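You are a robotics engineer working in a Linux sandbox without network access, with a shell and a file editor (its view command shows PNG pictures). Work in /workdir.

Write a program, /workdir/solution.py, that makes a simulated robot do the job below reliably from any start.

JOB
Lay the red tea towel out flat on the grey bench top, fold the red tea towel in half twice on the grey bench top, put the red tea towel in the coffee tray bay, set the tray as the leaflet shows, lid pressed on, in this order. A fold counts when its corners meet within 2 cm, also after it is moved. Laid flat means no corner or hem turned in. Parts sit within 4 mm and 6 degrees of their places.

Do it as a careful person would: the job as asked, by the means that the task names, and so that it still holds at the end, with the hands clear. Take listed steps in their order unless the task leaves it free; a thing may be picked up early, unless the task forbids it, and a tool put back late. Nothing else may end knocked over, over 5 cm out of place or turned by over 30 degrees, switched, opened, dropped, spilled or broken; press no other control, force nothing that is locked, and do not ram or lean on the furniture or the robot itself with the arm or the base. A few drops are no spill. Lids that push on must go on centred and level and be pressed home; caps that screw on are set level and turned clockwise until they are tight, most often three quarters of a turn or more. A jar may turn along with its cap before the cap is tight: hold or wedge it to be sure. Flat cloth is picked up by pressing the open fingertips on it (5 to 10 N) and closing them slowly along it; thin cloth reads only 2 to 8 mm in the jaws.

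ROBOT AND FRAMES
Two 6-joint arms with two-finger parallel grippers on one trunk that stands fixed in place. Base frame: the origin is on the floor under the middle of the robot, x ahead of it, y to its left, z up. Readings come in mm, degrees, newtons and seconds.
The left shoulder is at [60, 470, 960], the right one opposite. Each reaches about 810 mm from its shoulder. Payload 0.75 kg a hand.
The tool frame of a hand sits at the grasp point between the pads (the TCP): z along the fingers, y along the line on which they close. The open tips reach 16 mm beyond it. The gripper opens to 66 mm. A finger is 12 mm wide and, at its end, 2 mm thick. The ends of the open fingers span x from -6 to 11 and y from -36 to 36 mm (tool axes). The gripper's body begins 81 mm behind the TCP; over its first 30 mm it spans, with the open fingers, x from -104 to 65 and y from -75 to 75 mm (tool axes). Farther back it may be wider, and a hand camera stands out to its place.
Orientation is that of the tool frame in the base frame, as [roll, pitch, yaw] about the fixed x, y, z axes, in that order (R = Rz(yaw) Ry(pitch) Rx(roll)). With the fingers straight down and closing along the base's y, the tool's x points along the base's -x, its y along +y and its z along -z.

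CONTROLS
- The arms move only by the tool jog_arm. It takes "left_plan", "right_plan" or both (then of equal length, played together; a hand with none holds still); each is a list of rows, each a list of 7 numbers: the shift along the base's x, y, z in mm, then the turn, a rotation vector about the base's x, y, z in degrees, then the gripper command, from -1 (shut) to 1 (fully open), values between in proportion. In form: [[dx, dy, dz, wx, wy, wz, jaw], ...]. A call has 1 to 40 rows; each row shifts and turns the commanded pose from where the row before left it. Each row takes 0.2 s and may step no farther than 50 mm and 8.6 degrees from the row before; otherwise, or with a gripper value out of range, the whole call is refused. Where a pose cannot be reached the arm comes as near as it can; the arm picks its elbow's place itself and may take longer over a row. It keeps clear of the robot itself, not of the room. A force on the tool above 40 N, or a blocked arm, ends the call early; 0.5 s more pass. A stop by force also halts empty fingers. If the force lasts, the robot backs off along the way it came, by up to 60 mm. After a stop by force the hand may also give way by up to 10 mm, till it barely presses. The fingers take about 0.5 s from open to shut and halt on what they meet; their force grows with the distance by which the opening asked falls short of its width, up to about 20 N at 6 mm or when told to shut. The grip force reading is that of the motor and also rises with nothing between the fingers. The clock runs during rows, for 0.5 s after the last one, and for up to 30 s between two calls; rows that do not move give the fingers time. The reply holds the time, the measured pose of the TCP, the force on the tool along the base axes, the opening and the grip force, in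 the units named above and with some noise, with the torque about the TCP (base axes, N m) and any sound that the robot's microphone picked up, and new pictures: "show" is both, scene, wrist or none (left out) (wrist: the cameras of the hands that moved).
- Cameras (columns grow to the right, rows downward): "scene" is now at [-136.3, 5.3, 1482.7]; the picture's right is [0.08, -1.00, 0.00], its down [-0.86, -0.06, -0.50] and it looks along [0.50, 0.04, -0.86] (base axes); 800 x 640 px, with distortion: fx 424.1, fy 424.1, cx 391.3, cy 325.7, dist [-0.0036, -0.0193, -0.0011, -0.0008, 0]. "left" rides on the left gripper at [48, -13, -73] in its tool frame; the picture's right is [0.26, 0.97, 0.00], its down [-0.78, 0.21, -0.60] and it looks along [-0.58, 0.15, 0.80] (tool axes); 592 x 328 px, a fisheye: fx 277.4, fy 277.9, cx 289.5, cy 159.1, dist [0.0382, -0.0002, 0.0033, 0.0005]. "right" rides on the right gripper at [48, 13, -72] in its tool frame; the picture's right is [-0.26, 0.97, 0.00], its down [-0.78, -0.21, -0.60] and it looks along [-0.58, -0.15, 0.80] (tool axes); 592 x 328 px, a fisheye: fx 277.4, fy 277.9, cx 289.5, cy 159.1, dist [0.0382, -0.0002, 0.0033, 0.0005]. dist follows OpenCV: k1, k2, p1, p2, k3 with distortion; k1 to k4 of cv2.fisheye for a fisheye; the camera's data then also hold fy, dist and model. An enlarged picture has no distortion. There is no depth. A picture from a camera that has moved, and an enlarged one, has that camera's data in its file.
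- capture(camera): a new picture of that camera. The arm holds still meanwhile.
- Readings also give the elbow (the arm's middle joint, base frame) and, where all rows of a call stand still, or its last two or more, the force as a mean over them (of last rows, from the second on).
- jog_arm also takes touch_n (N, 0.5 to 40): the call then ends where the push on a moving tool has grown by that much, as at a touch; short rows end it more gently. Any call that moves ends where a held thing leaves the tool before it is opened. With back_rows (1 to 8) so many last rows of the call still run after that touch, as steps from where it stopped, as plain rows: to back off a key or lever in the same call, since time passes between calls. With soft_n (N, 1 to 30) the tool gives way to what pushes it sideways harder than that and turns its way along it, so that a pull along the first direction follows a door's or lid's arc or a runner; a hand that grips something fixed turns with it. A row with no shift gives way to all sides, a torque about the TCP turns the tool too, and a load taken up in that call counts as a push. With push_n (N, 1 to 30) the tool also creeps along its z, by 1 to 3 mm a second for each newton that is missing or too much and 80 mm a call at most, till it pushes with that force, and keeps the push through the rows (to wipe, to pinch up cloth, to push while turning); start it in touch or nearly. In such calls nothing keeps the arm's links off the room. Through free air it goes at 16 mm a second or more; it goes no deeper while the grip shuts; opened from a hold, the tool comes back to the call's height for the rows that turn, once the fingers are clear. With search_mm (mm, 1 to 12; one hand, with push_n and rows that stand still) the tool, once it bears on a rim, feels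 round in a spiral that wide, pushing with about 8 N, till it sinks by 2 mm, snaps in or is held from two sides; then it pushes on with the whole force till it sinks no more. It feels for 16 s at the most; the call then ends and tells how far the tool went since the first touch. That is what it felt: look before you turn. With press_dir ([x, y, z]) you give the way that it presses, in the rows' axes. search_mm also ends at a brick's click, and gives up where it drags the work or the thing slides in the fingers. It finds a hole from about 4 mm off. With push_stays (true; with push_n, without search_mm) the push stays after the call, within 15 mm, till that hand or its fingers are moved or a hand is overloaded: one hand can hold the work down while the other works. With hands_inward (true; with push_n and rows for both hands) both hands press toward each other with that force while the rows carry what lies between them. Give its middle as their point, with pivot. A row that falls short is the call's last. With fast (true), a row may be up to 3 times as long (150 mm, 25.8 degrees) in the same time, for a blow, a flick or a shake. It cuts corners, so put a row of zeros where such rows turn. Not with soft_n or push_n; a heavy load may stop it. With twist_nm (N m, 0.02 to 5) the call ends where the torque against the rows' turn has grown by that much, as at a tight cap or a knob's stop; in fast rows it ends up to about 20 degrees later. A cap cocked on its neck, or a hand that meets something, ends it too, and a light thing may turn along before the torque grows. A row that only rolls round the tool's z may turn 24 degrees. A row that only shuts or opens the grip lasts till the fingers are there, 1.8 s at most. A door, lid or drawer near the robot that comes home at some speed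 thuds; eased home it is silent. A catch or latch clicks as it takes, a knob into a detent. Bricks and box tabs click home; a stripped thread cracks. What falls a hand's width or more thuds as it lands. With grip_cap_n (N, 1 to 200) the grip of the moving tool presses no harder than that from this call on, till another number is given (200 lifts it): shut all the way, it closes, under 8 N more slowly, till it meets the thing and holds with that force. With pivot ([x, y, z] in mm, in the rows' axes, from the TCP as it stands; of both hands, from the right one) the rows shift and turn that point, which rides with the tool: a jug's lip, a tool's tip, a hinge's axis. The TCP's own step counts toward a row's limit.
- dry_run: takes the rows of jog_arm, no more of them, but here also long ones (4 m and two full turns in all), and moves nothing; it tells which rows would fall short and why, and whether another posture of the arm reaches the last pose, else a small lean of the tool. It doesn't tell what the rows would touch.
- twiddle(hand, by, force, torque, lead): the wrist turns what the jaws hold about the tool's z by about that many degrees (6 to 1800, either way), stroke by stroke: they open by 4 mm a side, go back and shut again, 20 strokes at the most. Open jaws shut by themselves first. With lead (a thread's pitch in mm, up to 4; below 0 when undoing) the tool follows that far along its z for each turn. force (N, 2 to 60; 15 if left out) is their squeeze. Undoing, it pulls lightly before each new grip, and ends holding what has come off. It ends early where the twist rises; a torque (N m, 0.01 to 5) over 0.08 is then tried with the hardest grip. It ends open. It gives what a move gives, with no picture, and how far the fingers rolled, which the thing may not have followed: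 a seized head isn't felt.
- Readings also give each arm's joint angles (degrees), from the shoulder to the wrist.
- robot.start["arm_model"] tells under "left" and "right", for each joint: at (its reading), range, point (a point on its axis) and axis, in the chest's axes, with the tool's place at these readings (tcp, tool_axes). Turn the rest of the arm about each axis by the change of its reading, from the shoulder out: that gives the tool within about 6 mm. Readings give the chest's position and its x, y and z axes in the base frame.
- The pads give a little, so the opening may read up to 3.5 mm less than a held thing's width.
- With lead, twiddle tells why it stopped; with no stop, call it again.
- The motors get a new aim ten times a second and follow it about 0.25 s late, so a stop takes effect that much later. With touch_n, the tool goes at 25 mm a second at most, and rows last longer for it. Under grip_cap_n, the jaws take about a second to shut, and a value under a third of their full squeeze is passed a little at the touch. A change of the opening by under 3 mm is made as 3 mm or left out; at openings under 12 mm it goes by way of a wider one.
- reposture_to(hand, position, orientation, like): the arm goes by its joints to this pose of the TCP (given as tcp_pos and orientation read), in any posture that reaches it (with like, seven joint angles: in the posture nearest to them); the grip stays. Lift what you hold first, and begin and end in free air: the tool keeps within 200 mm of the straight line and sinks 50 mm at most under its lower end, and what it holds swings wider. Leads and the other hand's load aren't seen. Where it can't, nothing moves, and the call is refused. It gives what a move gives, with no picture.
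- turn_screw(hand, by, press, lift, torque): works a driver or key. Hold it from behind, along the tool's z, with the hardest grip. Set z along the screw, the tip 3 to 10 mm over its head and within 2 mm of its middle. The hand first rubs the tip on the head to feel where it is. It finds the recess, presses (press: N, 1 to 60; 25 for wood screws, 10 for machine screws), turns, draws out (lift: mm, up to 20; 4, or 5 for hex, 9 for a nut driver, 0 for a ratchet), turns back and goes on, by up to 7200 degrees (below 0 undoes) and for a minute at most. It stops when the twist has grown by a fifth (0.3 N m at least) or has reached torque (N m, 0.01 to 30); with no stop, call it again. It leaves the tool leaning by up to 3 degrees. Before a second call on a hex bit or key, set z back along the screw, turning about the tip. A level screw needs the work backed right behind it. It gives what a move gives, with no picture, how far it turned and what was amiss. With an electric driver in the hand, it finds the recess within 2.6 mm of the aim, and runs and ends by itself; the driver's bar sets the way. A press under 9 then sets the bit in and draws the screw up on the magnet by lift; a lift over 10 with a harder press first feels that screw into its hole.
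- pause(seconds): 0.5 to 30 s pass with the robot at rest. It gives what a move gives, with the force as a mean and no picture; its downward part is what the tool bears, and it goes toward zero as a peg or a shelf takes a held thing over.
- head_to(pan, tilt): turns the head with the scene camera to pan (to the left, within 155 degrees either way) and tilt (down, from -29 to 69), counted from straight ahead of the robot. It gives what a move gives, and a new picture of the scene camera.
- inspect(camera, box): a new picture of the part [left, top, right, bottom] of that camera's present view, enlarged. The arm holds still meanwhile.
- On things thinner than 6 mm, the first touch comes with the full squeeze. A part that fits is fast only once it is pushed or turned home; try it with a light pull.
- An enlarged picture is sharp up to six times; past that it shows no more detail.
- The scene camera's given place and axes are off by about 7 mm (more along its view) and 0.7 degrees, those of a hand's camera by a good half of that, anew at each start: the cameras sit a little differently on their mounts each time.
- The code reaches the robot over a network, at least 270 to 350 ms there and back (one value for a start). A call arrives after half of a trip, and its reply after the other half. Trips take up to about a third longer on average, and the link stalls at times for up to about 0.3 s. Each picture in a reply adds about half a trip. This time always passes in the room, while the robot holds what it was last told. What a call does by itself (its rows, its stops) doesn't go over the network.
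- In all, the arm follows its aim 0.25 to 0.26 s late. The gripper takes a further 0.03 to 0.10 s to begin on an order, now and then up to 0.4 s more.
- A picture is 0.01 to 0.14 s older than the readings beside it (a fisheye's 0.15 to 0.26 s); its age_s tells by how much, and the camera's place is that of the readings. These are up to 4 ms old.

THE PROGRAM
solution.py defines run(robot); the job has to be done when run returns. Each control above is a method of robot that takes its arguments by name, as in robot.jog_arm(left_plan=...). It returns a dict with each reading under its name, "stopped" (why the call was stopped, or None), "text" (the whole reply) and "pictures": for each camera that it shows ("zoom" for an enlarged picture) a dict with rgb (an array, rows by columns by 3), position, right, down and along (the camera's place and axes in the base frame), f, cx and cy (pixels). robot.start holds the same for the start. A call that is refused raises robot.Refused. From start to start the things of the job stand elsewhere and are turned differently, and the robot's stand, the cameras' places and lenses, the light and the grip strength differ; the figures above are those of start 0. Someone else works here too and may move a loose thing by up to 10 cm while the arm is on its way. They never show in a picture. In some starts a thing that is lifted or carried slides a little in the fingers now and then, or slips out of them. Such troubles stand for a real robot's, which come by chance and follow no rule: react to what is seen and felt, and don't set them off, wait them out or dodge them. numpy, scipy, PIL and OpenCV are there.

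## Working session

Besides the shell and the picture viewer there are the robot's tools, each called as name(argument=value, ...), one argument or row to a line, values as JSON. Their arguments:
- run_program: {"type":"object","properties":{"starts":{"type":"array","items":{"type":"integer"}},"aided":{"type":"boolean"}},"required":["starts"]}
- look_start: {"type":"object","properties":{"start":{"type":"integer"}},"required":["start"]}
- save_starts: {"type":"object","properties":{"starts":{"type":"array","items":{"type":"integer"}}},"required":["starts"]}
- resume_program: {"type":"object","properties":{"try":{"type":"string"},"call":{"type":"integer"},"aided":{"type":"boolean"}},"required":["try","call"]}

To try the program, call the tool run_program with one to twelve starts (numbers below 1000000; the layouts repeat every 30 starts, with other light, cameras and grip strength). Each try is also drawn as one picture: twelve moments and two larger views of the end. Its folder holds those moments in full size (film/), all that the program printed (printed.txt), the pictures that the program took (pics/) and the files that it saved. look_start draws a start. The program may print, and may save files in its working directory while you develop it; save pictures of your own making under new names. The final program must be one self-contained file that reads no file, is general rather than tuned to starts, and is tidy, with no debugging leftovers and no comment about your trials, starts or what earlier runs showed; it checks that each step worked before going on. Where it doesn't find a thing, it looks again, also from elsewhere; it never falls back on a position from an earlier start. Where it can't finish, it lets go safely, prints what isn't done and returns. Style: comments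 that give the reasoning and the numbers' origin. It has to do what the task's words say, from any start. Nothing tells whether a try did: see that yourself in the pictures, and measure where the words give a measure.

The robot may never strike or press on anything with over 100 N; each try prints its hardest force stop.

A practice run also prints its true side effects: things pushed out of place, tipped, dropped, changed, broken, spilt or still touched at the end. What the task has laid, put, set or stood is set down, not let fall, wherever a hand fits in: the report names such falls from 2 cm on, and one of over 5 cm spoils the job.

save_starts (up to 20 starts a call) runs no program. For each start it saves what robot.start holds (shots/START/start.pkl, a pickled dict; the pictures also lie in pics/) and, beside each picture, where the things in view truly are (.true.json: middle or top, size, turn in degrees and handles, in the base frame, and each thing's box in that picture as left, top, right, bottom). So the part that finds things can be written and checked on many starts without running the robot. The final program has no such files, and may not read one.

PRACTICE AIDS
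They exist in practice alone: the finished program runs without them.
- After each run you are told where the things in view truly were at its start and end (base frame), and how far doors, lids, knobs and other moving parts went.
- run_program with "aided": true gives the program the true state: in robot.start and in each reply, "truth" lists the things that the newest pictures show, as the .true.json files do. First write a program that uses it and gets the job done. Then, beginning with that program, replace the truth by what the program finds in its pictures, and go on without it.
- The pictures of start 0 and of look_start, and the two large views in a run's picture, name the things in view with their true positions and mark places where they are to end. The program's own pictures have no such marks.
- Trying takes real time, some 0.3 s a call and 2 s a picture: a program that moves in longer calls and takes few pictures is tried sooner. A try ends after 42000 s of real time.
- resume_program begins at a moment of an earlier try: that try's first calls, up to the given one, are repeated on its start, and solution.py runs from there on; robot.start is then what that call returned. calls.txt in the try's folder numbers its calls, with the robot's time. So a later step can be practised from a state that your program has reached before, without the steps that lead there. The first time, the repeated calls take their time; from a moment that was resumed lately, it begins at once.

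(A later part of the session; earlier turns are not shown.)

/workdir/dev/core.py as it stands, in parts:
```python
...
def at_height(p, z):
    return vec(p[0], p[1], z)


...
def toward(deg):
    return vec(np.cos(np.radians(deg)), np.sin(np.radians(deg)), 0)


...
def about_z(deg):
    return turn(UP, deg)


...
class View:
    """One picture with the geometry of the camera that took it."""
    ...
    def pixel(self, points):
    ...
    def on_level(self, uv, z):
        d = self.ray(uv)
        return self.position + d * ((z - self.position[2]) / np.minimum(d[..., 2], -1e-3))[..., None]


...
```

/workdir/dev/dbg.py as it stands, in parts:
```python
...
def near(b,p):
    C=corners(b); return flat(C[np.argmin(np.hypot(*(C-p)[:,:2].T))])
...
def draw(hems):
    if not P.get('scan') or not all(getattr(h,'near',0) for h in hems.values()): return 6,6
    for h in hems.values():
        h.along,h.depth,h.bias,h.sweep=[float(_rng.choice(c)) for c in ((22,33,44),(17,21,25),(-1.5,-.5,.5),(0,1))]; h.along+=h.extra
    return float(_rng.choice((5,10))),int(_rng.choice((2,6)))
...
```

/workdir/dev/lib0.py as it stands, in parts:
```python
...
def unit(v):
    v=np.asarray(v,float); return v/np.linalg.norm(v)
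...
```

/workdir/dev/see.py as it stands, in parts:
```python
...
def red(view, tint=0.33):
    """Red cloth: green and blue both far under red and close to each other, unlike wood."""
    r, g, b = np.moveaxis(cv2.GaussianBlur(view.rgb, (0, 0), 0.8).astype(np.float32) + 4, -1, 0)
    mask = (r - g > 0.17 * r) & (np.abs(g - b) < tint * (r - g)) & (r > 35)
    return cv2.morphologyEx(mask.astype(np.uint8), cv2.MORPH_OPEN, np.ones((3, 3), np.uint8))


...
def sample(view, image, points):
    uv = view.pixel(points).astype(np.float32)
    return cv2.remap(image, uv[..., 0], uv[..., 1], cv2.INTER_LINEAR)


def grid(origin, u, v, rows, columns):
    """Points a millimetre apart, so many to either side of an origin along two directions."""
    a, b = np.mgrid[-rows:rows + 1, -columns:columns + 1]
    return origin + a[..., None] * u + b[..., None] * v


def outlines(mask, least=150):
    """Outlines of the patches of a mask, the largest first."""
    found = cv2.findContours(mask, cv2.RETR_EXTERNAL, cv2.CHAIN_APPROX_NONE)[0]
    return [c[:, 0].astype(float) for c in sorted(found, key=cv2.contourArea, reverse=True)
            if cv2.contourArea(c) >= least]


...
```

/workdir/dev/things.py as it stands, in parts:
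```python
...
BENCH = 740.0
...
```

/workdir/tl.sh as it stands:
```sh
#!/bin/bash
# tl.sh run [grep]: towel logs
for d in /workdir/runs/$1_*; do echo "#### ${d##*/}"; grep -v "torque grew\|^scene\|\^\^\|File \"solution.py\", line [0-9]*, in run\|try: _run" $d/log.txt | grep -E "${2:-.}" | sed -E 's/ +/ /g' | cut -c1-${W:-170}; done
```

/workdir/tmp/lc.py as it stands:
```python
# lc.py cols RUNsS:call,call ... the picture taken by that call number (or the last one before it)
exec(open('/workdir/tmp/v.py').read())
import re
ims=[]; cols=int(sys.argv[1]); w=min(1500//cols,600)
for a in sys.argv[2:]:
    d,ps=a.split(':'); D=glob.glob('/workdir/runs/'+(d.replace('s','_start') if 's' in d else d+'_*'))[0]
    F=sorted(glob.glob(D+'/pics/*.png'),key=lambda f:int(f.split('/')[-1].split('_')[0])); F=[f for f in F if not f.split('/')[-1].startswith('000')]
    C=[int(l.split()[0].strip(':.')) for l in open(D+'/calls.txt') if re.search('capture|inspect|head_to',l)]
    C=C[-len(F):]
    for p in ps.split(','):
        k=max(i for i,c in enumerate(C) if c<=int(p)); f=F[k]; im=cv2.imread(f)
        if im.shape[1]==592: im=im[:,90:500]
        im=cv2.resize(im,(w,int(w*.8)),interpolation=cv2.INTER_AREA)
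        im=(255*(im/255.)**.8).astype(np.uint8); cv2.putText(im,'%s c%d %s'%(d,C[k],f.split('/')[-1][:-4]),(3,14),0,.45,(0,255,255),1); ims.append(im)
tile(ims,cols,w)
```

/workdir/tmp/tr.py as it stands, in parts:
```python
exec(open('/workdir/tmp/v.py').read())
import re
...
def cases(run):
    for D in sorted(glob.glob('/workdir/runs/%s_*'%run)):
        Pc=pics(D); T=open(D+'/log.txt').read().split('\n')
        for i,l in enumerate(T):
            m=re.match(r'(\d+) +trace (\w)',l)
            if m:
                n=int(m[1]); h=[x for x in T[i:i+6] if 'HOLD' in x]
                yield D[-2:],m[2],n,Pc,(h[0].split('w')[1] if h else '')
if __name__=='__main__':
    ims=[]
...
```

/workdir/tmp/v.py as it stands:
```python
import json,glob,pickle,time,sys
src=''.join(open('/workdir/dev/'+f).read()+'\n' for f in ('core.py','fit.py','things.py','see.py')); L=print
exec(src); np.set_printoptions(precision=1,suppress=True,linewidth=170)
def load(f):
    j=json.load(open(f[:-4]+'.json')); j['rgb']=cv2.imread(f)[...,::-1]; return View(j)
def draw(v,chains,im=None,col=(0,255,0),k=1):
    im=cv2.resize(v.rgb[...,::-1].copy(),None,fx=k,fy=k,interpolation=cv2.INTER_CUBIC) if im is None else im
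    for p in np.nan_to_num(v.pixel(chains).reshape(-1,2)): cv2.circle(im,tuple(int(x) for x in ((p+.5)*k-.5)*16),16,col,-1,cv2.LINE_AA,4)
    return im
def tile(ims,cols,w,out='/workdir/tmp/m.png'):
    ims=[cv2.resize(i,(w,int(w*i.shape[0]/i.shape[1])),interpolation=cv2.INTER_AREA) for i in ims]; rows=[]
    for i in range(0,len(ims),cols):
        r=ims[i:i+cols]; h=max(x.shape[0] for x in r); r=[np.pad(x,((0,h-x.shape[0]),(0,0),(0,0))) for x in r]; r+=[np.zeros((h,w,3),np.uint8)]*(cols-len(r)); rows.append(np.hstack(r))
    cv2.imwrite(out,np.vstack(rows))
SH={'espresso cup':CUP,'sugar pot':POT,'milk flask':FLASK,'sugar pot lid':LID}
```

```bash
cd /workdir; cp dev/cloth.py dev/cloth_165.py; cp dev/spread.py dev/spread_165.py; ls runs/16[35]_*/snap*.pkl | sed 's/runs.//; s/_start/s/; s/.snap[0-9]*//; s/.pkl//' | tr '\n' ' '; cat > tmp/sn.py <<'E'
exec(open('/workdir/tmp/v.py').read())
def snaps(pat):
    for f in sorted(sum([glob.glob('/workdir/runs/%s'%p) for p in pat.split()],[])):
        d,C,p=pickle.load(open(f,'rb')); v=View.__new__(View); v.__dict__=d
        yield f.split('runs/')[1].replace('_start','s').replace('/snap',' ')[:-4],v,C,p
if __name__=='__main__':
    ims=[]
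    for n,v,C,p in snaps(sys.argv[1]):
        K=C[np.argsort(np.hypot(*(C-p)[:,:2].T))]; K=K[np.hypot(*(K-K[0])[:,:2].T)<120]; c=v.pixel(K.mean(0)).astype(int); c=np.clip(c,170,(630,470))
        im=v.rgb[c[1]-170:c[1]+170,c[0]-170:c[0]+170,::-1].copy()
        cv2.putText(im,n+' %d'%np.linalg.norm((K[:,None]-K),axis=2).max(),(3,20),0,.7,(0,255,255),2); ims.append(im)
    tile(ims,6,250)
E
python3 tmp/sn.py "16[35]_*/snap*strip.pkl"
```

```text
163s35_strip 163s35_strip 163s35_slewed 163s35_slewed 163s35_far 163s35_packet 163s35_shoved 163s35_bay 163s36_strip 163s36_strip 163s36_slewed 163s36_slewed 163s36_far 163s36_packet 163s36_shoved 163s36_bay 163s37_strip 163s37_strip 163s37_slewed 163s37_slewed 163s37_far 163s37_packet 163s37_shoved 163s37_bay 163s49_strip 163s49_strip 163s49_slewed 163s49_slewed 163s49_far 163s49_packet 163s49_shoved 163s50_strip 163s50_strip 163s50_slewed 163s50_slewed 163s50_far 163s50_packet 163s50_shoved 163s50_bay 163s51_strip 163s51_strip 163s51_slewed 163s51_slewed 163s51_far 163s51_packet 163s51_shoved 163s51_strip 163s51_strip 163s51_slewed 163s51_slewed 163s51_far 163s51_packet 163s51_shoved 163s51_bay 163s53_strip 163s53_strip 163s53_slewed 163s53_slewed 163s53_far 163s53_packet 163s53_shoved 163s53_bay 163s54_strip 163s54_strip 163s54_slewed 163s54_slewed 163s54_far 163s54_packet 163s54_shoved 163s54_bay 163s55_strip 163s55_strip 163s55_slewed 163s55_slewed 163s55_far 163s55_packet 163s55_shoved 163s55_bay 163s56_strip 163s56_strip 163s56_slewed 163s56_slewed 163s56_far 163s56_packet 163s56_shoved 163s56_bay 163s57_strip 163s57_strip 163s57_slewed 163s57_slewed 163s57_far 163s57_packet 163s57_shoved 163s57_bay 165s36_strip 165s36_strip 165s37_strip 165s37_strip 165s50_strip 165s50_strip 165s55_strip 165s55_strip 165s56_strip 165s56_strip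 165s57_strip 165s57_strip 
```

View /workdir/tmp/m.png

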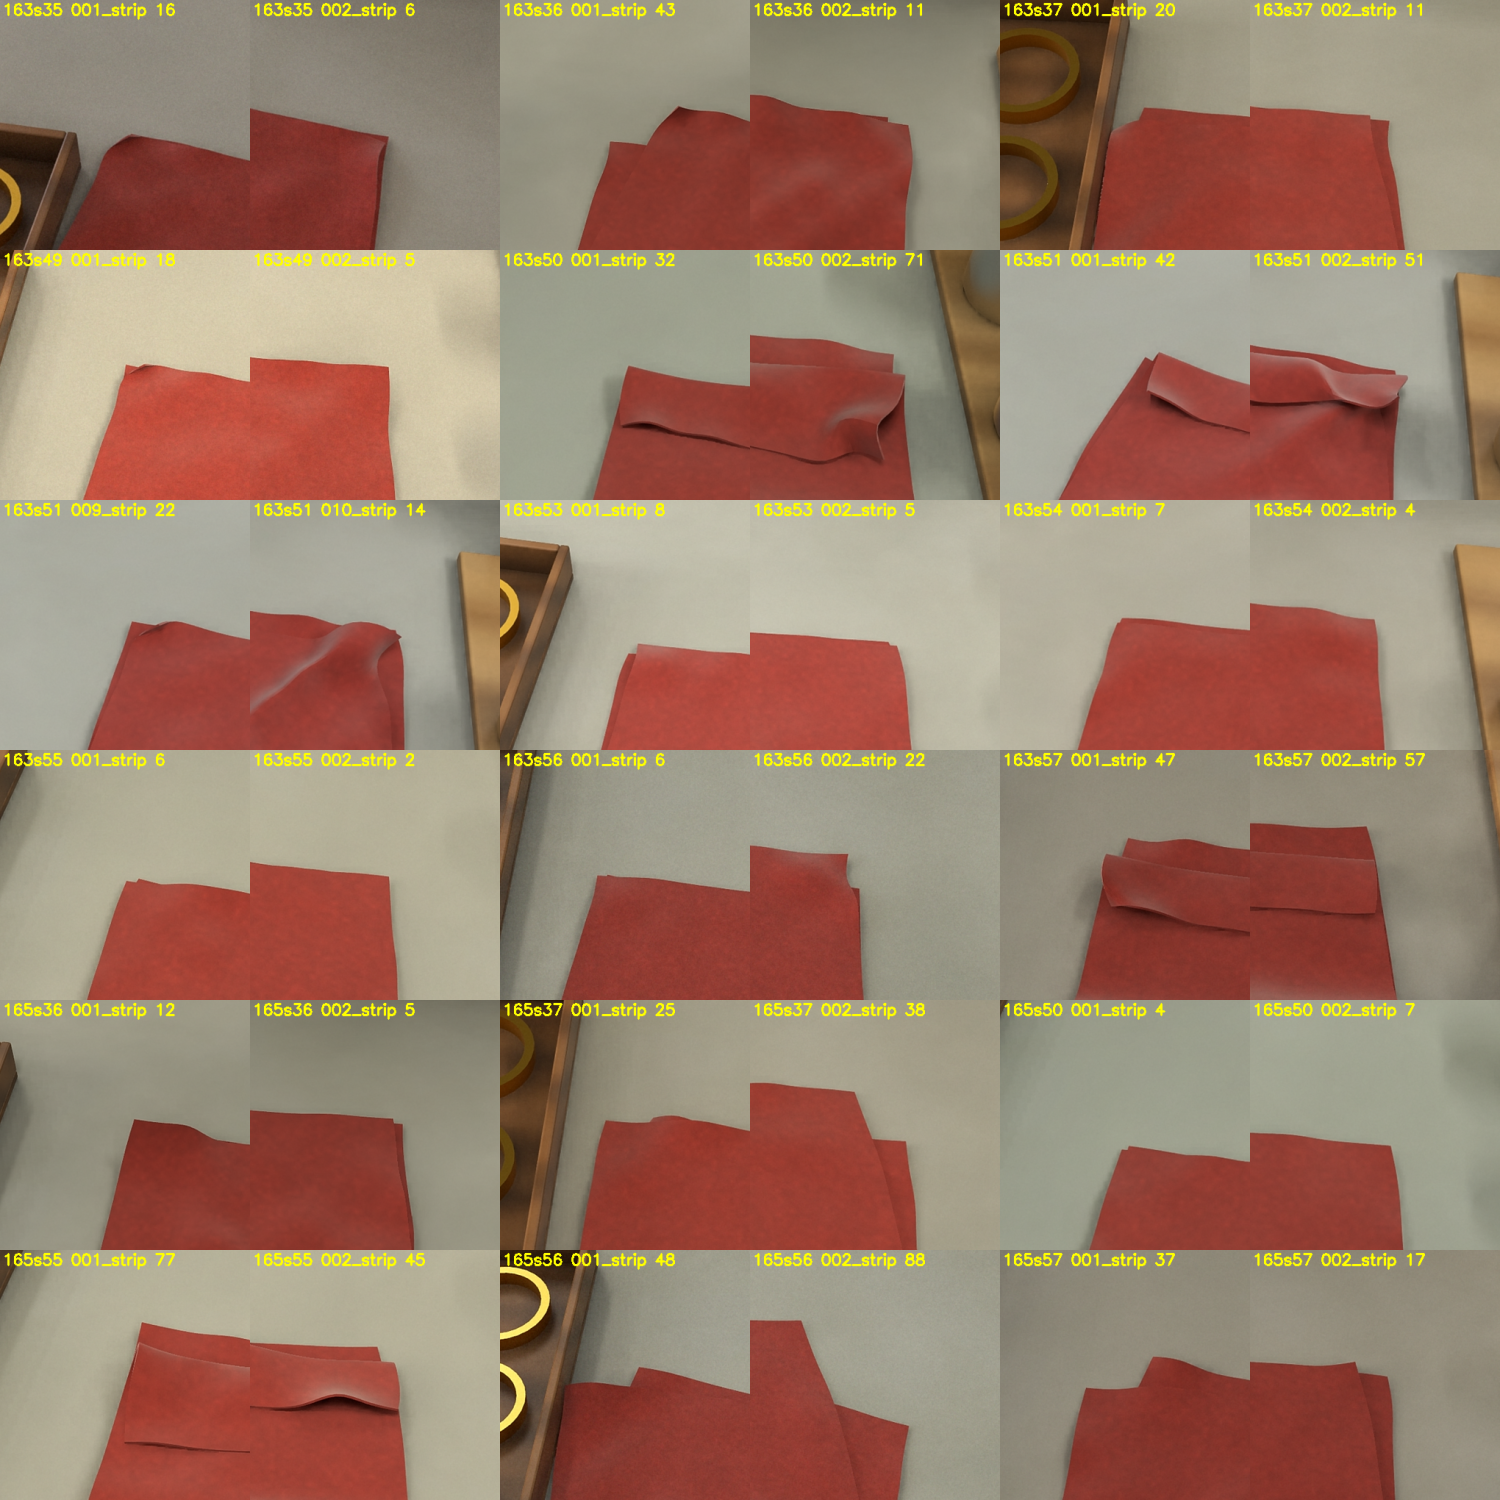

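```bash
cd /workdir; cat > tmp/sn2.py <<'E'
__name__='x'; exec(open('/workdir/tmp/sn.py').read())
ims=[]
for n,v,C,p in snaps(sys.argv[1]):
    im=draw(v,C,None,(255,255,0)); cv2.putText(im,n[3:]+' %d'%np.linalg.norm((C[:,None]-C),axis=2).max(),(3,40),0,1.6,(0,255,255),3); ims.append(im)
tile(ims,6,266)
E
python3 tmp/sn2.py "163_*/snap*packet.pkl 163_*/snap*bay.pkl 163_*/snap*shoved.pkl"
```

```text
(no output)
```

View /workdir/tmp/m.png

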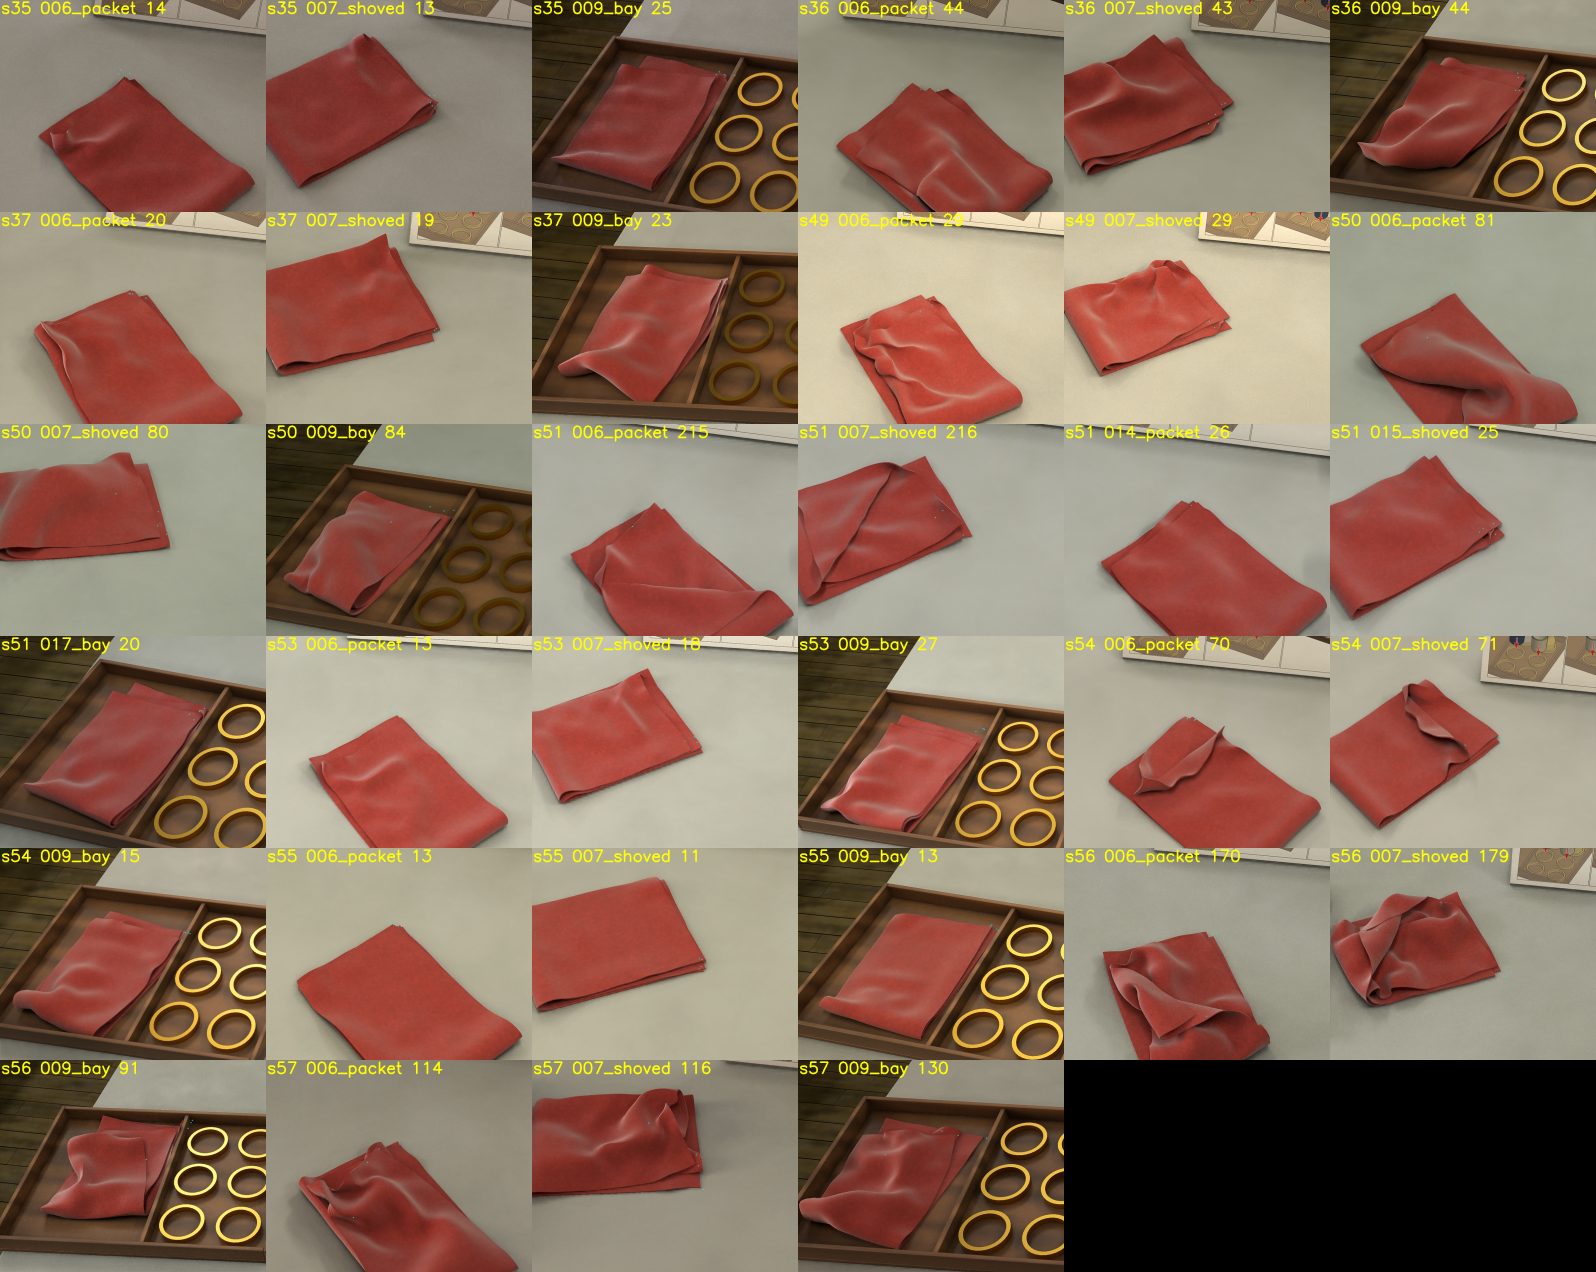

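```bash
cd /workdir; W=140 ./tl.sh 163 "FOLD2 UV|SHOVED UV|BAY UV|HOLD l d3[468]|held|piece" | awk '/####/{p=($2 ~ /start(35|53|55|54|37|51)/)} p'
```

```text
#### 163_start35
 piece [401.8 7.9] -2 299 x 400 fill 0.960
 STOP 135 stopped in row 4 (left hand): the held thing left the tool; the commanded pose is now the measured o
 STOP 213 stopped in row 6 (left hand): the held thing left the tool; the commanded pose is now the measured o
 piece [411.2 18.4] -4 304 x 396 fill 0.962
 piece [430.4 39.7] 81 401 x 150 fill 0.980
 piece [506.5 103.9] 36 401 x 150 fill 0.979
 piece [391.7 -81.3] 46 200 x 156 fill 0.961
364 FOLD2 UV (0 0 1) (3 10 11) (6 4 12) (-5 -1 12) top 28 MAX 14
 piece [451.2 81.2] -50 200 x 157 fill 0.966
375 SHOVED UV (0 0 1) (1 9 11) (5 5 12) (-5 -1 12) top 25 MAX 14
 HOLD l d34 w 5.0 f 7
393 held t=759 462,-33,1 469,-28,11 468,-34,12 458,-29,12 top 36 open 0.25 GAP 6.0 11.0 13.0
405 BAY UV (0 0 11) (-5 25 15) (1 23 14) (-8 10 20) top 28 MAX 26
#### 163_start37
 piece [423.5 -17.4] 0 296 x 395 fill 0.982
 piece [432.8 -1.1] 92 400 x 148 fill 0.979
 piece [527.2 69.6] 32 403 x 147 fill 0.974
 STOP 387 stopped in row 5 (left hand): the held thing left the tool; the commanded pose is now the measured o
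 piece [398.1 -66.7] 34 198 x 156 fill 0.947
442 FOLD2 UV (-1 3 5) (0 0 1) (-13 -13 1) (-4 1 6) top 36 MAX 20
 piece [508.9 50. ] -62 202 x 171 fill 0.933
453 SHOVED UV (-1 4 5) (0 0 1) (-14 -11 1) (-5 1 7) top 35 MAX 20
 HOLD l d34 w 3.6 f 33
472 held t=882 485,-69,5 482,-72,1 466,-64,1 481,-66,7 top 36 open 0.24 GAP 5.0 6.0 20.0
484 BAY UV (0 0 22) (0 -11 28) (-13 -14 35) (-7 0 24) top 47 MAX 23
#### 163_start51
 piece [441.9 1.7] -5 297 x 394 fill 0.981
 STOP 224 stopped in row 6 (right hand): the held thing left the tool; the commanded pose is now the measured 
 piece [436.4 6.3] 82 392 x 135 fill 0.947
 piece [498.3 115.8] 43 395 x 132 fill 0.966
 piece [379.8 -43.6] 46 203 x 156 fill 0.865
329 FOLD2 UV (0 0 1) (-165 138 11) (-5 40 4) (-17 35 4) top 27 MAX 216
 piece [435.9 164.4] -56 203 x 154 fill 0.926
340 SHOVED UV (0 0 1) (-162 144 1) (-6 39 4) (-18 34 4) top 31 MAX 217
 HOLD l d34 w 0.0 f 25 (11 -7 -23)
 HOLD l d38 w 0.0 f 23 (8 -15 -26)
 piece [412.6 14. ] -2 299 x 397 fill 0.984
 piece [427.8 6.1] 87 394 x 152 fill 0.971
 piece [496.7 117.2] 42 401 x 149 fill 0.979
 piece [396.8 -66.4] 50 203 x 157 fill 0.949
643 FOLD2 UV (7 13 6) (-18 7 13) (0 0 3) (-12 7 16) top 18 MAX 27
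 piece [445.1 161.1] -48 204 x 156 fill 0.956
654 SHOVED UV (6 12 6) (-18 7 13) (0 0 3) (-13 6 16) top 18 MAX 25
 HOLD l d34 w 4.1 f 8
670 held t=1305 464,58,6 444,72,13 451,54,3 447,69,16 top 49 open 0.24 GAP 5.0 14.0 25.0
682 BAY UV (0 0 13) (-15 4 24) (-4 -13 26) (-19 -2 18) top 29 MAX 20
#### 163_start53
 STOP 138 stopped in row 5 (left hand): the held thing left the tool; the commanded pose is now the measured o
 piece [412.2 -7.7] 0 295 x 398 fill 0.984
 piece [420. -15.1] 91 399 x 151 fill 0.957
 piece [525.9 67. ] 37 399 x 150 fill 0.958
 piece [389.9 -75.8] 42 198 x 158 fill 0.958
296 FOLD2 UV (0 0 1) (-13 -4 6) (1 -5 5) (-2 -9 1) top 21 MAX 14
 piece [472.9 43.5] -58 200 x 153 fill 0.950
307 SHOVED UV (0 0 1) (-17 -5 6) (-2 -5 6) (-1 -10 1) top 21 MAX 18
 HOLD l d34 w 4.0 f 9
326 held t=628 474,-62,1 461,-48,6 468,-63,5 464,-65,1 top 42 open 0.23 GAP 6.0 7.0 20.0
338 BAY UV (0 0 7) (-26 8 12) (-11 6 12) (-2 -3 8) top 35 MAX 28
#### 163_start54
 STOP 105 stopped in row 4 (left hand): the held thing left the tool; the commanded pose is now the measured o
 STOP 285 stopped in row 6 (left hand): the held thing left the tool; the commanded pose is now the measured o
 piece [420.4 -3.1] 0 299 x 399 fill 0.973
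 STOP 333 stopped in row 5 (right hand): the held thing left the tool; the commanded pose is now the measured 
 piece [432.4 -1. ] 89 399 x 151 fill 0.977
 piece [484.4 126.6] 42 403 x 149 fill 0.981
 piece [408.2 -47.2] 52 202 x 158 fill 0.951
442 FOLD2 UV (0 0 1) (-54 10 39) (7 8 3) (-1 3 3) top 39 MAX 71
 piece [486.4 165.5] -40 204 x 156 fill 0.959
453 SHOVED UV (0 0 1) (-57 9 38) (6 9 3) (-1 3 3) top 38 MAX 72
 HOLD l d34 w 3.5 f 29
471 held t=934 499,47,1 451,105,19 508,50,3 500,50,3 top 51 open 0.24 GAP 4.0 8.0 81.0
483 BAY UV (12 -8 20) (0 0 18) (15 1 18) (13 -5 20) top 39 MAX 15
#### 163_start55
 piece [437. 4.4] 0 297 x 394 fill 0.990
 piece [435.1 14.2] 90 396 x 149 fill 0.981
 piece [521.2 95.6] 38 396 x 150 fill 0.974
 piece [421.1 -50.7] 44 199 x 156 fill 0.951
315 FOLD2 UV (3 2 2) (8 9 6) (5 9 7) (0 0 1) top 18 MAX 13
 piece [513.7 136.7] -64 200 x 157 fill 0.976
326 SHOVED UV (3 2 2) (7 9 5) (4 9 7) (0 0 1) top 17 MAX 12
 HOLD l d34 w 2.4 f 21
345 held t=638 491,28,2 500,28,5 499,31,7 488,31,1 top 37 open 0.24 GAP 4.0 4.0 13.0
357 BAY UV (1 2 9) (6 11 11) (2 11 13) (0 0 7) top 29 MAX 13
```

```bash
cd /workdir; for s in 35 37 49 53 54 55; do echo "## $s"; awk '/SLEWED/{p=1} /FOLD2/{print; p=0} p' runs/163_start$s/log.txt | grep -E "HOLD|span|in jaws|\| l|FOLD2|lean" | cut -c1-110 | sed -E 's/ +/ /g'; done; python3 tmp/lc.py 4 163s54:418,425,431,435,436 163s55:298,304,308,309 163s53:279,289,290
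```

```text
## 35
 HOLD l d27 w 2.5 f 5
 in jaws 23 17 moved [1. 3.]
 span 120
 HOLD r d21 w 2.4 f 29 (14 -3 26) (16 -2 26)
 lean [-20. -19.6] [10.5 26.5]
 lean [-20.4 -19.7] [12.5 25.9]
352 | l s45 z57 B201 | r s44 z54 B202
 lean [-20.2 -19.5] [ 9.9 26.4]
357 | l s20 z24 B197 | r s21 z25 B193
364 FOLD2 UV (0 0 1) (3 10 11) (6 4 12) (-5 -1 12) top 28 MAX 14
## 37
 HOLD l d27 w 0.0 f 26
 HOLD l d31 w 3.1 f 8
 in jaws 23 17 moved [-3. 3.]
 span 98
 HOLD r d21 w 2.4 f 33 (2 4 29) (11 2 32)
 lean [-20.3 -19.5] [ 4.1 30.2]
 lean [-20.1 -19.7] [ 0.8 30.2]
430 | l s46 z58 B199 | r s45 z56 B201
 lean [-20.1 -19.6] [ 1.1 30. ]
435 | l s20 z25 B194 | r s19 z25 B193
442 FOLD2 UV (-1 3 5) (0 0 1) (-13 -13 1) (-4 1 6) top 36 MAX 20
## 49
 HOLD l d27 w 2.5 f 20
 in jaws 21 16 moved [-2. 6.]
 span 94
 HOLD r d21 w 2.4 f 20 (10 3 28) (21 8 30)
 lean [-20.3 -19.7] [17. 30.4]
 lean [-20.1 -19.9] [11.1 30.8]
358 | l s47 z54 B200 | r s46 z56 B199
 lean [-20.1 -19.3] [11.5 30.1]
363 | l s20 z25 B192 | r s20 z24 B194
370 FOLD2 UV (0 0 1) (-15 25 6) (7 17 3) (-17 9 12) top 24 MAX 29
## 53
 HOLD l d27 w 2.5 f 11
 in jaws 19 17 moved [-0. 3.]
 span 99
 HOLD r d21 w 2.4 f 33 (-1 0 30) (1 2 34)
 lean [-20. -19.7] [ 5.1 28.5]
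 lean [-20.2 -19.8] [ 7. 29.]
284 | l s44 z55 B199 | r s46 z55 B196
 lean [-20.3 -19.3] [ 6.6 28.8]
289 | l s20 z25 B197 | r s20 z25 B192
296 FOLD2 UV (0 0 1) (-13 -4 6) (1 -5 5) (-2 -9 1) top 21 MAX 14
## 54
 HOLD l d27 w 1.9 f 28
 in jaws 16 19 moved [1. 1.]
 span 122
 HOLD r d21 w 2.6 f 28 (4 -2 21) (9 2 23)
 lean [-20.2 -19.9] [18.5 24.8]
 lean [-20.1 -19.8] [20.4 25. ]
430 | l s45 z55 B199 | r s46 z57 B197
 lean [-20.4 -19.6] [17.5 24.8]
435 | l s19 z25 B192 | r s17 z25 B185
442 FOLD2 UV (0 0 1) (-54 10 39) (7 8 3) (-1 3 3) top 39 MAX 71
## 55
 HOLD l d27 w 2.0 f 33
 in jaws 21 14 moved [-3. 6.]
 span 84
 HOLD r d21 w 2.4 f 33 (4 3 33) (0 1 32)
 lean [-20.2 -19.7] [20.5 26.3]
 lean [-20.2 -19.5] [17.2 27.5]
303 | l s45 z57 B200 | r s46 z55 B198
 lean [-20.1 -19.4] [17.2 27.1]
308 | l s20 z23 B198 | r s18 z25 B196
315 FOLD2 UV (3 2 2) (8 9 6) (5 9 7) (0 0 1) top 18 MAX 13
```

View /workdir/tmp/m.png

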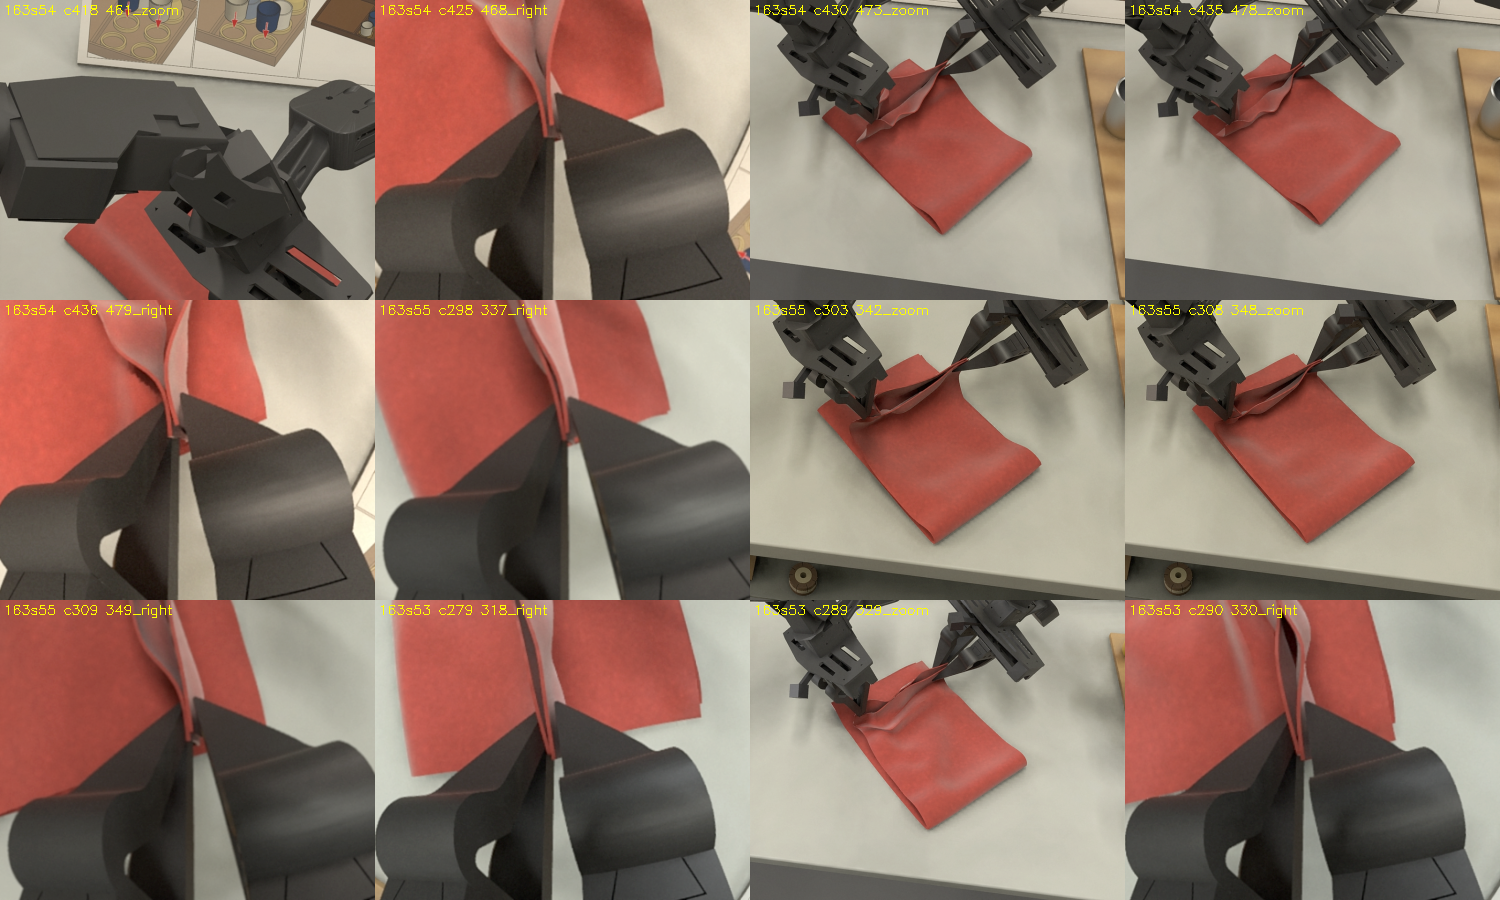

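```bash
cd /workdir; cat > tmp/sn3.py <<'E'
__name__='x'; exec(open('/workdir/tmp/sn.py').read())
L=lambda *a:None
def frames(pat):
    for n,v,C,p in snaps(pat):
        tag=n.split('_')[1]; k=int(n.split()[1][:3]); z=BENCH+(12 if tag=='bay' else 3)
        if tag in('strip','slewed'): C=C[np.argsort(np.hypot(*(C-p)[:,:2].T))[:2]]
        ring=v.on_level(outlines(red(v))[0],z); px=v.pixel(ring); ring=ring[((px>3)&(px<(796,636))).all(1)]
        h={'strip':90,'slewed':38,'packet':45,'shoved':-55,'bay':0}[tag]; su=-1 if tag in('strip','slewed') and k%2==0 else 1
        ext=lambda a: np.percentile(ring@about_z(a)[:,:2],(3,97),axis=0)
        T=np.roll(ring,-20,0)-ring; T=T[np.linalg.norm(T,axis=1)<25]; a=np.arctan2(T[:,1],T[:,0]); h=h+np.degrees(np.angle(np.exp(4j*(a-np.radians(h))).mean()))/4
        u,w=su*toward(h),-toward(h+90); near=ring[np.linalg.norm(ring-ring[np.argmax(ring@(u+w))],axis=1)<60]
        c=at_height((near@u).max()*u+(near@w).max()*w,z)
        yield n,v,C,c,-u,-w
def plan(v,c,a,b,img): return sample(v,img,grid(c+35*a+35*b,a/2,b/2,90,90))
if len(sys.argv)>2:
  ims=[]
  for n,v,C,c,a,b in frames(sys.argv[1]):
    S=plan(v,c,a,b,np.log(v.rgb.astype(np.float32)+10)); g=S.mean(2); g=ndimage.gaussian_filter(g,.8)-ndimage.gaussian_filter(g,4)
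    im=np.repeat((128+g*1500).clip(0,255).astype(np.uint8)[...,None],3,2).copy()
    cv2.putText(im,n[2:7]+n[11:14]+' %d %d %d'%(np.ptp(C@a),np.ptp(C@b),np.linalg.norm(C[:,None]-C,axis=2).max()),(3,175),0,.45,(0,255,255),1); ims.append(im)
  tile(ims,8,200)
E
python3 tmp/sn3.py "163_*/snap*packet.pkl 163_*/snap*bay.pkl 163_start3*/snap*strip.pkl 165_*/snap*strip.pkl" 1
```

```text
(no output)
```

View /workdir/tmp/m.png

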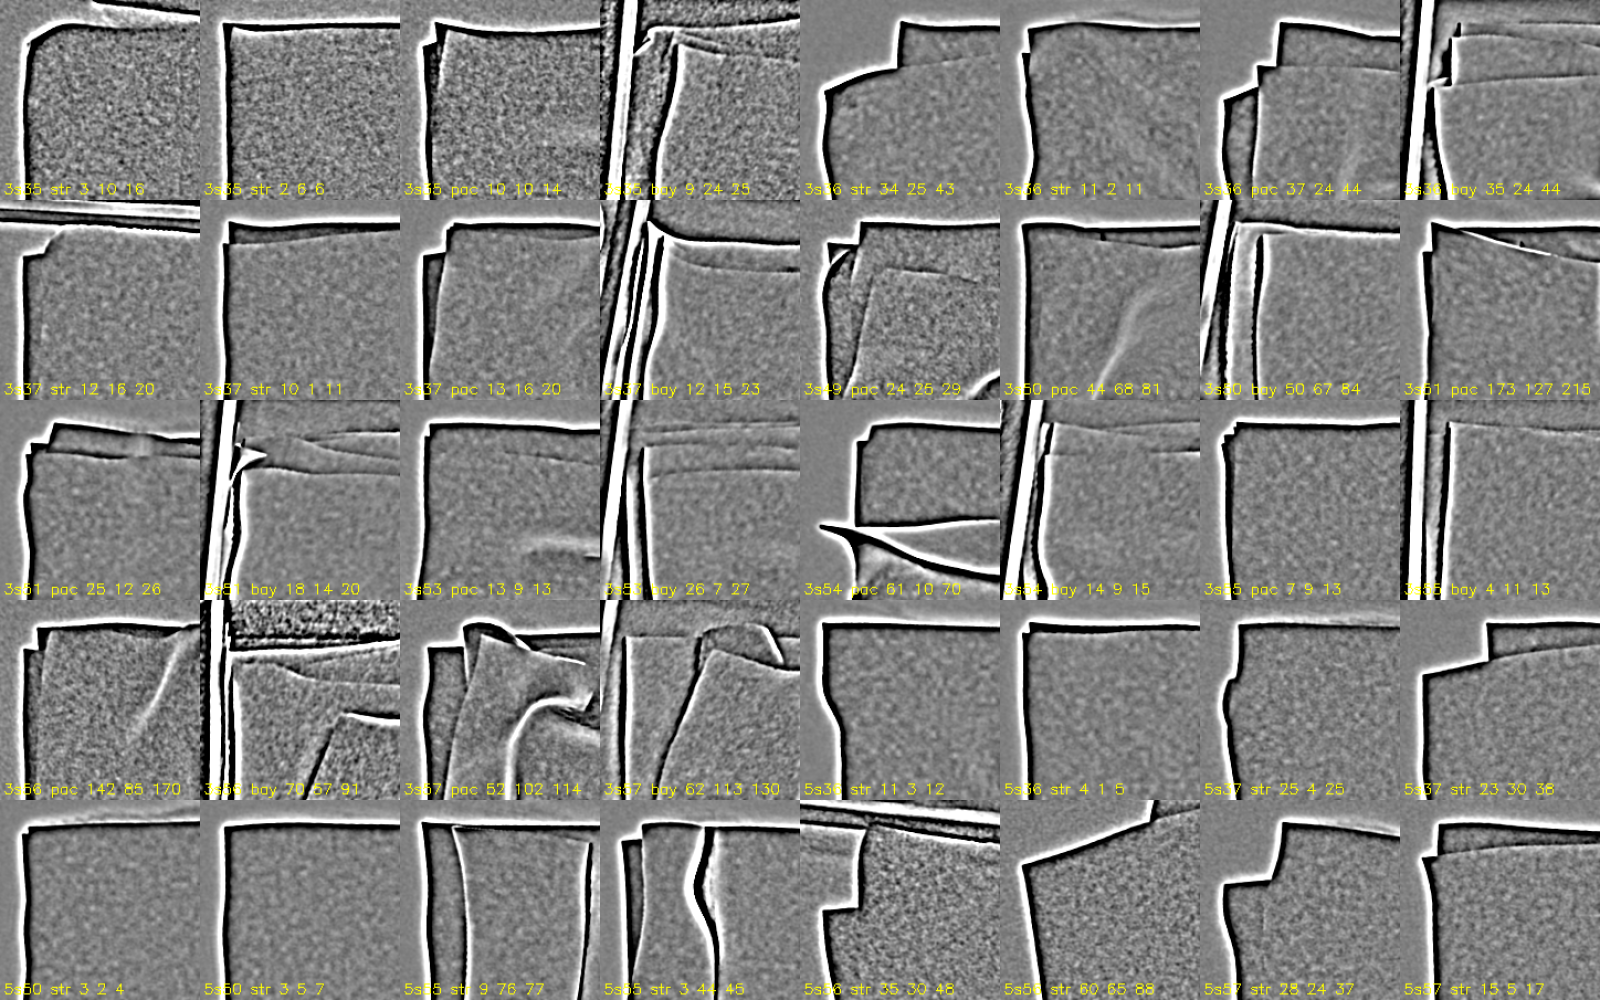

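```bash
cd /workdir; cat > tmp/sn4.py <<'E'
import sys; pat=sys.argv.pop(); exec(open('/workdir/tmp/sn3.py').read())
def innermost(v,light,c,edge,inward):
    found=[]
    for slant in range(-21,22,3):
        way=unit(edge+np.tan(np.radians(slant))*inward)
        S=sample(v,light,grid(c+16*edge+20*way+35*inward,way/2,inward/2,40,80))
        G=ndimage.gaussian_filter(S,(4,1.2),order=(0,1))-ndimage.gaussian_filter(S,(4,4),order=(0,1))
        found.append(abs(np.median(G,0)))
    found=np.array(found); s=found.max(0)/np.median(found)
    return s
for n,v,C,c,a,b in frames(pat):
    light=np.log(v.rgb.astype(np.float32)+10).mean(2); o=''
    S=[innermost(v,light,c,*x) for x in((b,a),(a,b))]
    for T in (6,7.5,9):
        d=[np.flatnonzero(np.append(1,s>T)).max()/2-7 for s in S]; o+=' | %2.0f %2.0f'%tuple(d)
    print(n[2:7],n[11:14],'%3d %3d (%3d)'%(np.ptp(C@a),np.ptp(C@b),np.linalg.norm(C[:,None]-C,axis=2).max()),o)
E
python3 tmp/sn4.py "163_*/snap*packet.pkl 163_*/snap*bay.pkl 16[35]_*/snap*strip.pkl" | sort -k2,2 -s | pr -2 -t -w 110
```

```text
3s35  bay   9  24 ( 25)	 | 12 32 | 10 32 |  8 32       3s49  str   4   0 (  5)	|  8  8 |  8  6 |  6  6
3s36  bay  35  24 ( 44)	 | 28 18 | 28 18 | 28 18       3s50  str   2  31 ( 32)	|  6 46 |  6 45 |  6 45
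3s37  bay  12  15 ( 23)	 | 18 26 | 18 26 | 18 26       3s50  str  12  70 ( 71)	|  5 72 |  5 70 |  4 70
3s50  bay  50  67 ( 84)	 | 12 24 |  9 24 |  8 24       3s51  str  15  35 ( 42)	| 16 44 | 16 44 | 16 36
3s51  bay  18  14 ( 20)	 | 24 17 | 23 16 | 22 14       3s51  str   2  40 ( 51)	| 20 33 | 17 32 | 17 32
3s53  bay  26	7 ( 27)	 | 23 18 | 23 16 | 23 14       3s51  str  17   7 ( 22)	| 14  8 |  8  8 |  8  8
3s54  bay  14	9 ( 15)	 |  6 19 |  5 18 |  5 18       3s51  str   1  10 ( 14)	| 40 15 | 20 14 | 18 12
3s55  bay   4  11 ( 13)	 |  2 19 |  2 18 |  2 18       3s53  str   3   8 (  8)	| 10  8 | 10  8 |  8  8
3s56  bay  70  57 ( 91)	 | 22 10 | 17 10 | 16 10       3s53  str   3   3 (  5)	|  7  7 |  7  6 |  6  6
3s57  bay  62 113 (130)	 | 12 73 |  4 39 |  4 39       3s54  str   1   6 (  7)	| 14  8 |  6  7 |  5  7
3s35  pac  10  10 ( 14)	 | 10 10 | 10 10 |  8 10       3s54  str   4   0 (  4)	|  7  8 |  7  7 |  7  6
3s36  pac  37  24 ( 44)	 | 21 24 | 21 24 | 20 24       3s55  str   5   3 (  6)	|  8  8 |  6  8 |  6  8
3s37  pac  13  16 ( 20)	 |  7 12 |  6 12 |  6 11       3s55  str   2   0 (  2)	| 10  9 |  8  9 |  8  8
3s49  pac  24  25 ( 29)	 | 20 26 | 20 26 | 20 25       3s56  str   6   1 (  6)	|  5  6 |  5  6 |  4  4
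3s50  pac  44  68 ( 81)	 | 12 48 | 12  8 |  8  8       3s56  str   5  21 ( 22)	|  7  8 |  6  8 |  6  6
3s51  pac 173 127 (215)	 |  9 73 |  9 73 |  8 73       3s57  str   1  47 ( 47)	|  9 56 |  7 52 |  7 50
3s51  pac  25  12 ( 26)	 | 16  9 | 16  9 | 15  9       3s57  str   3  56 ( 57)	|  5 59 |  4 58 |  4 58
3s53  pac  13	9 ( 13)	 | 10  7 | 10  7 |  5  6       5s36  str  11   3 ( 12)	| 12  6 |  6  6 |  6  4
3s54  pac  61  10 ( 70)	 | 72 26 | 57 26 | 57 24       5s36  str   4   1 (  5)	|  8  7 |  8  6 |  8  6
3s55  pac   7	9 ( 13)	 |  7  8 |  7  8 |  6  8       5s37  str  25   4 ( 25)	|  8 11 |  5 11 |  5 11
3s56  pac 142  85 (170)	 |  8 68 |  8 68 |  8 68       5s37  str  23  30 ( 38)	| 24  7 | 24  6 | 23  6
3s57  pac  52 102 (114)	 | 14 73 | 14 73 | 12 72       5s50  str   3   2 (  4)	|  6  8 |  6  8 |  4  8
3s35  str   3  10 ( 16)	 |  4 69 |  3  7 |  3  6       5s50  str   3   5 (  7)	|  8  9 |  7  9 |  7  8
3s35  str   2	6 (  6)	 |  7  8 |  6  8 |  6  8       5s55  str   9  76 ( 77)	|  8 74 |  8 74 |  6 74
3s36  str  34  25 ( 43)	 | 30 32 | 28 15 | 28 15       5s55  str   3  44 ( 45)	| 12 43 | 10 43 |  6 40
3s36  str  11	2 ( 11)	 |  5 19 |  4  7 |  4  6       5s56  str  35  30 ( 48)	|  4 19 |  4 19 |  2 18
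3s37  str  12  16 ( 20)	 |  6 10 |  6  5 |  5  5       5s56  str  60  65 ( 88)	| 17  8 | 16  7 | 16  4
3s37  str  10	1 ( 11)	 | 12 10 | 11  6 | 10  6       5s57  str  28  24 ( 37)	|  4 22 |  4 21 |  4 21
3s49  str  13	6 ( 18)	 |  6  8 |  6  6 |  4  6       5s57  str  15   5 ( 17)	| 14 10 | 13 10 | 13  9
```

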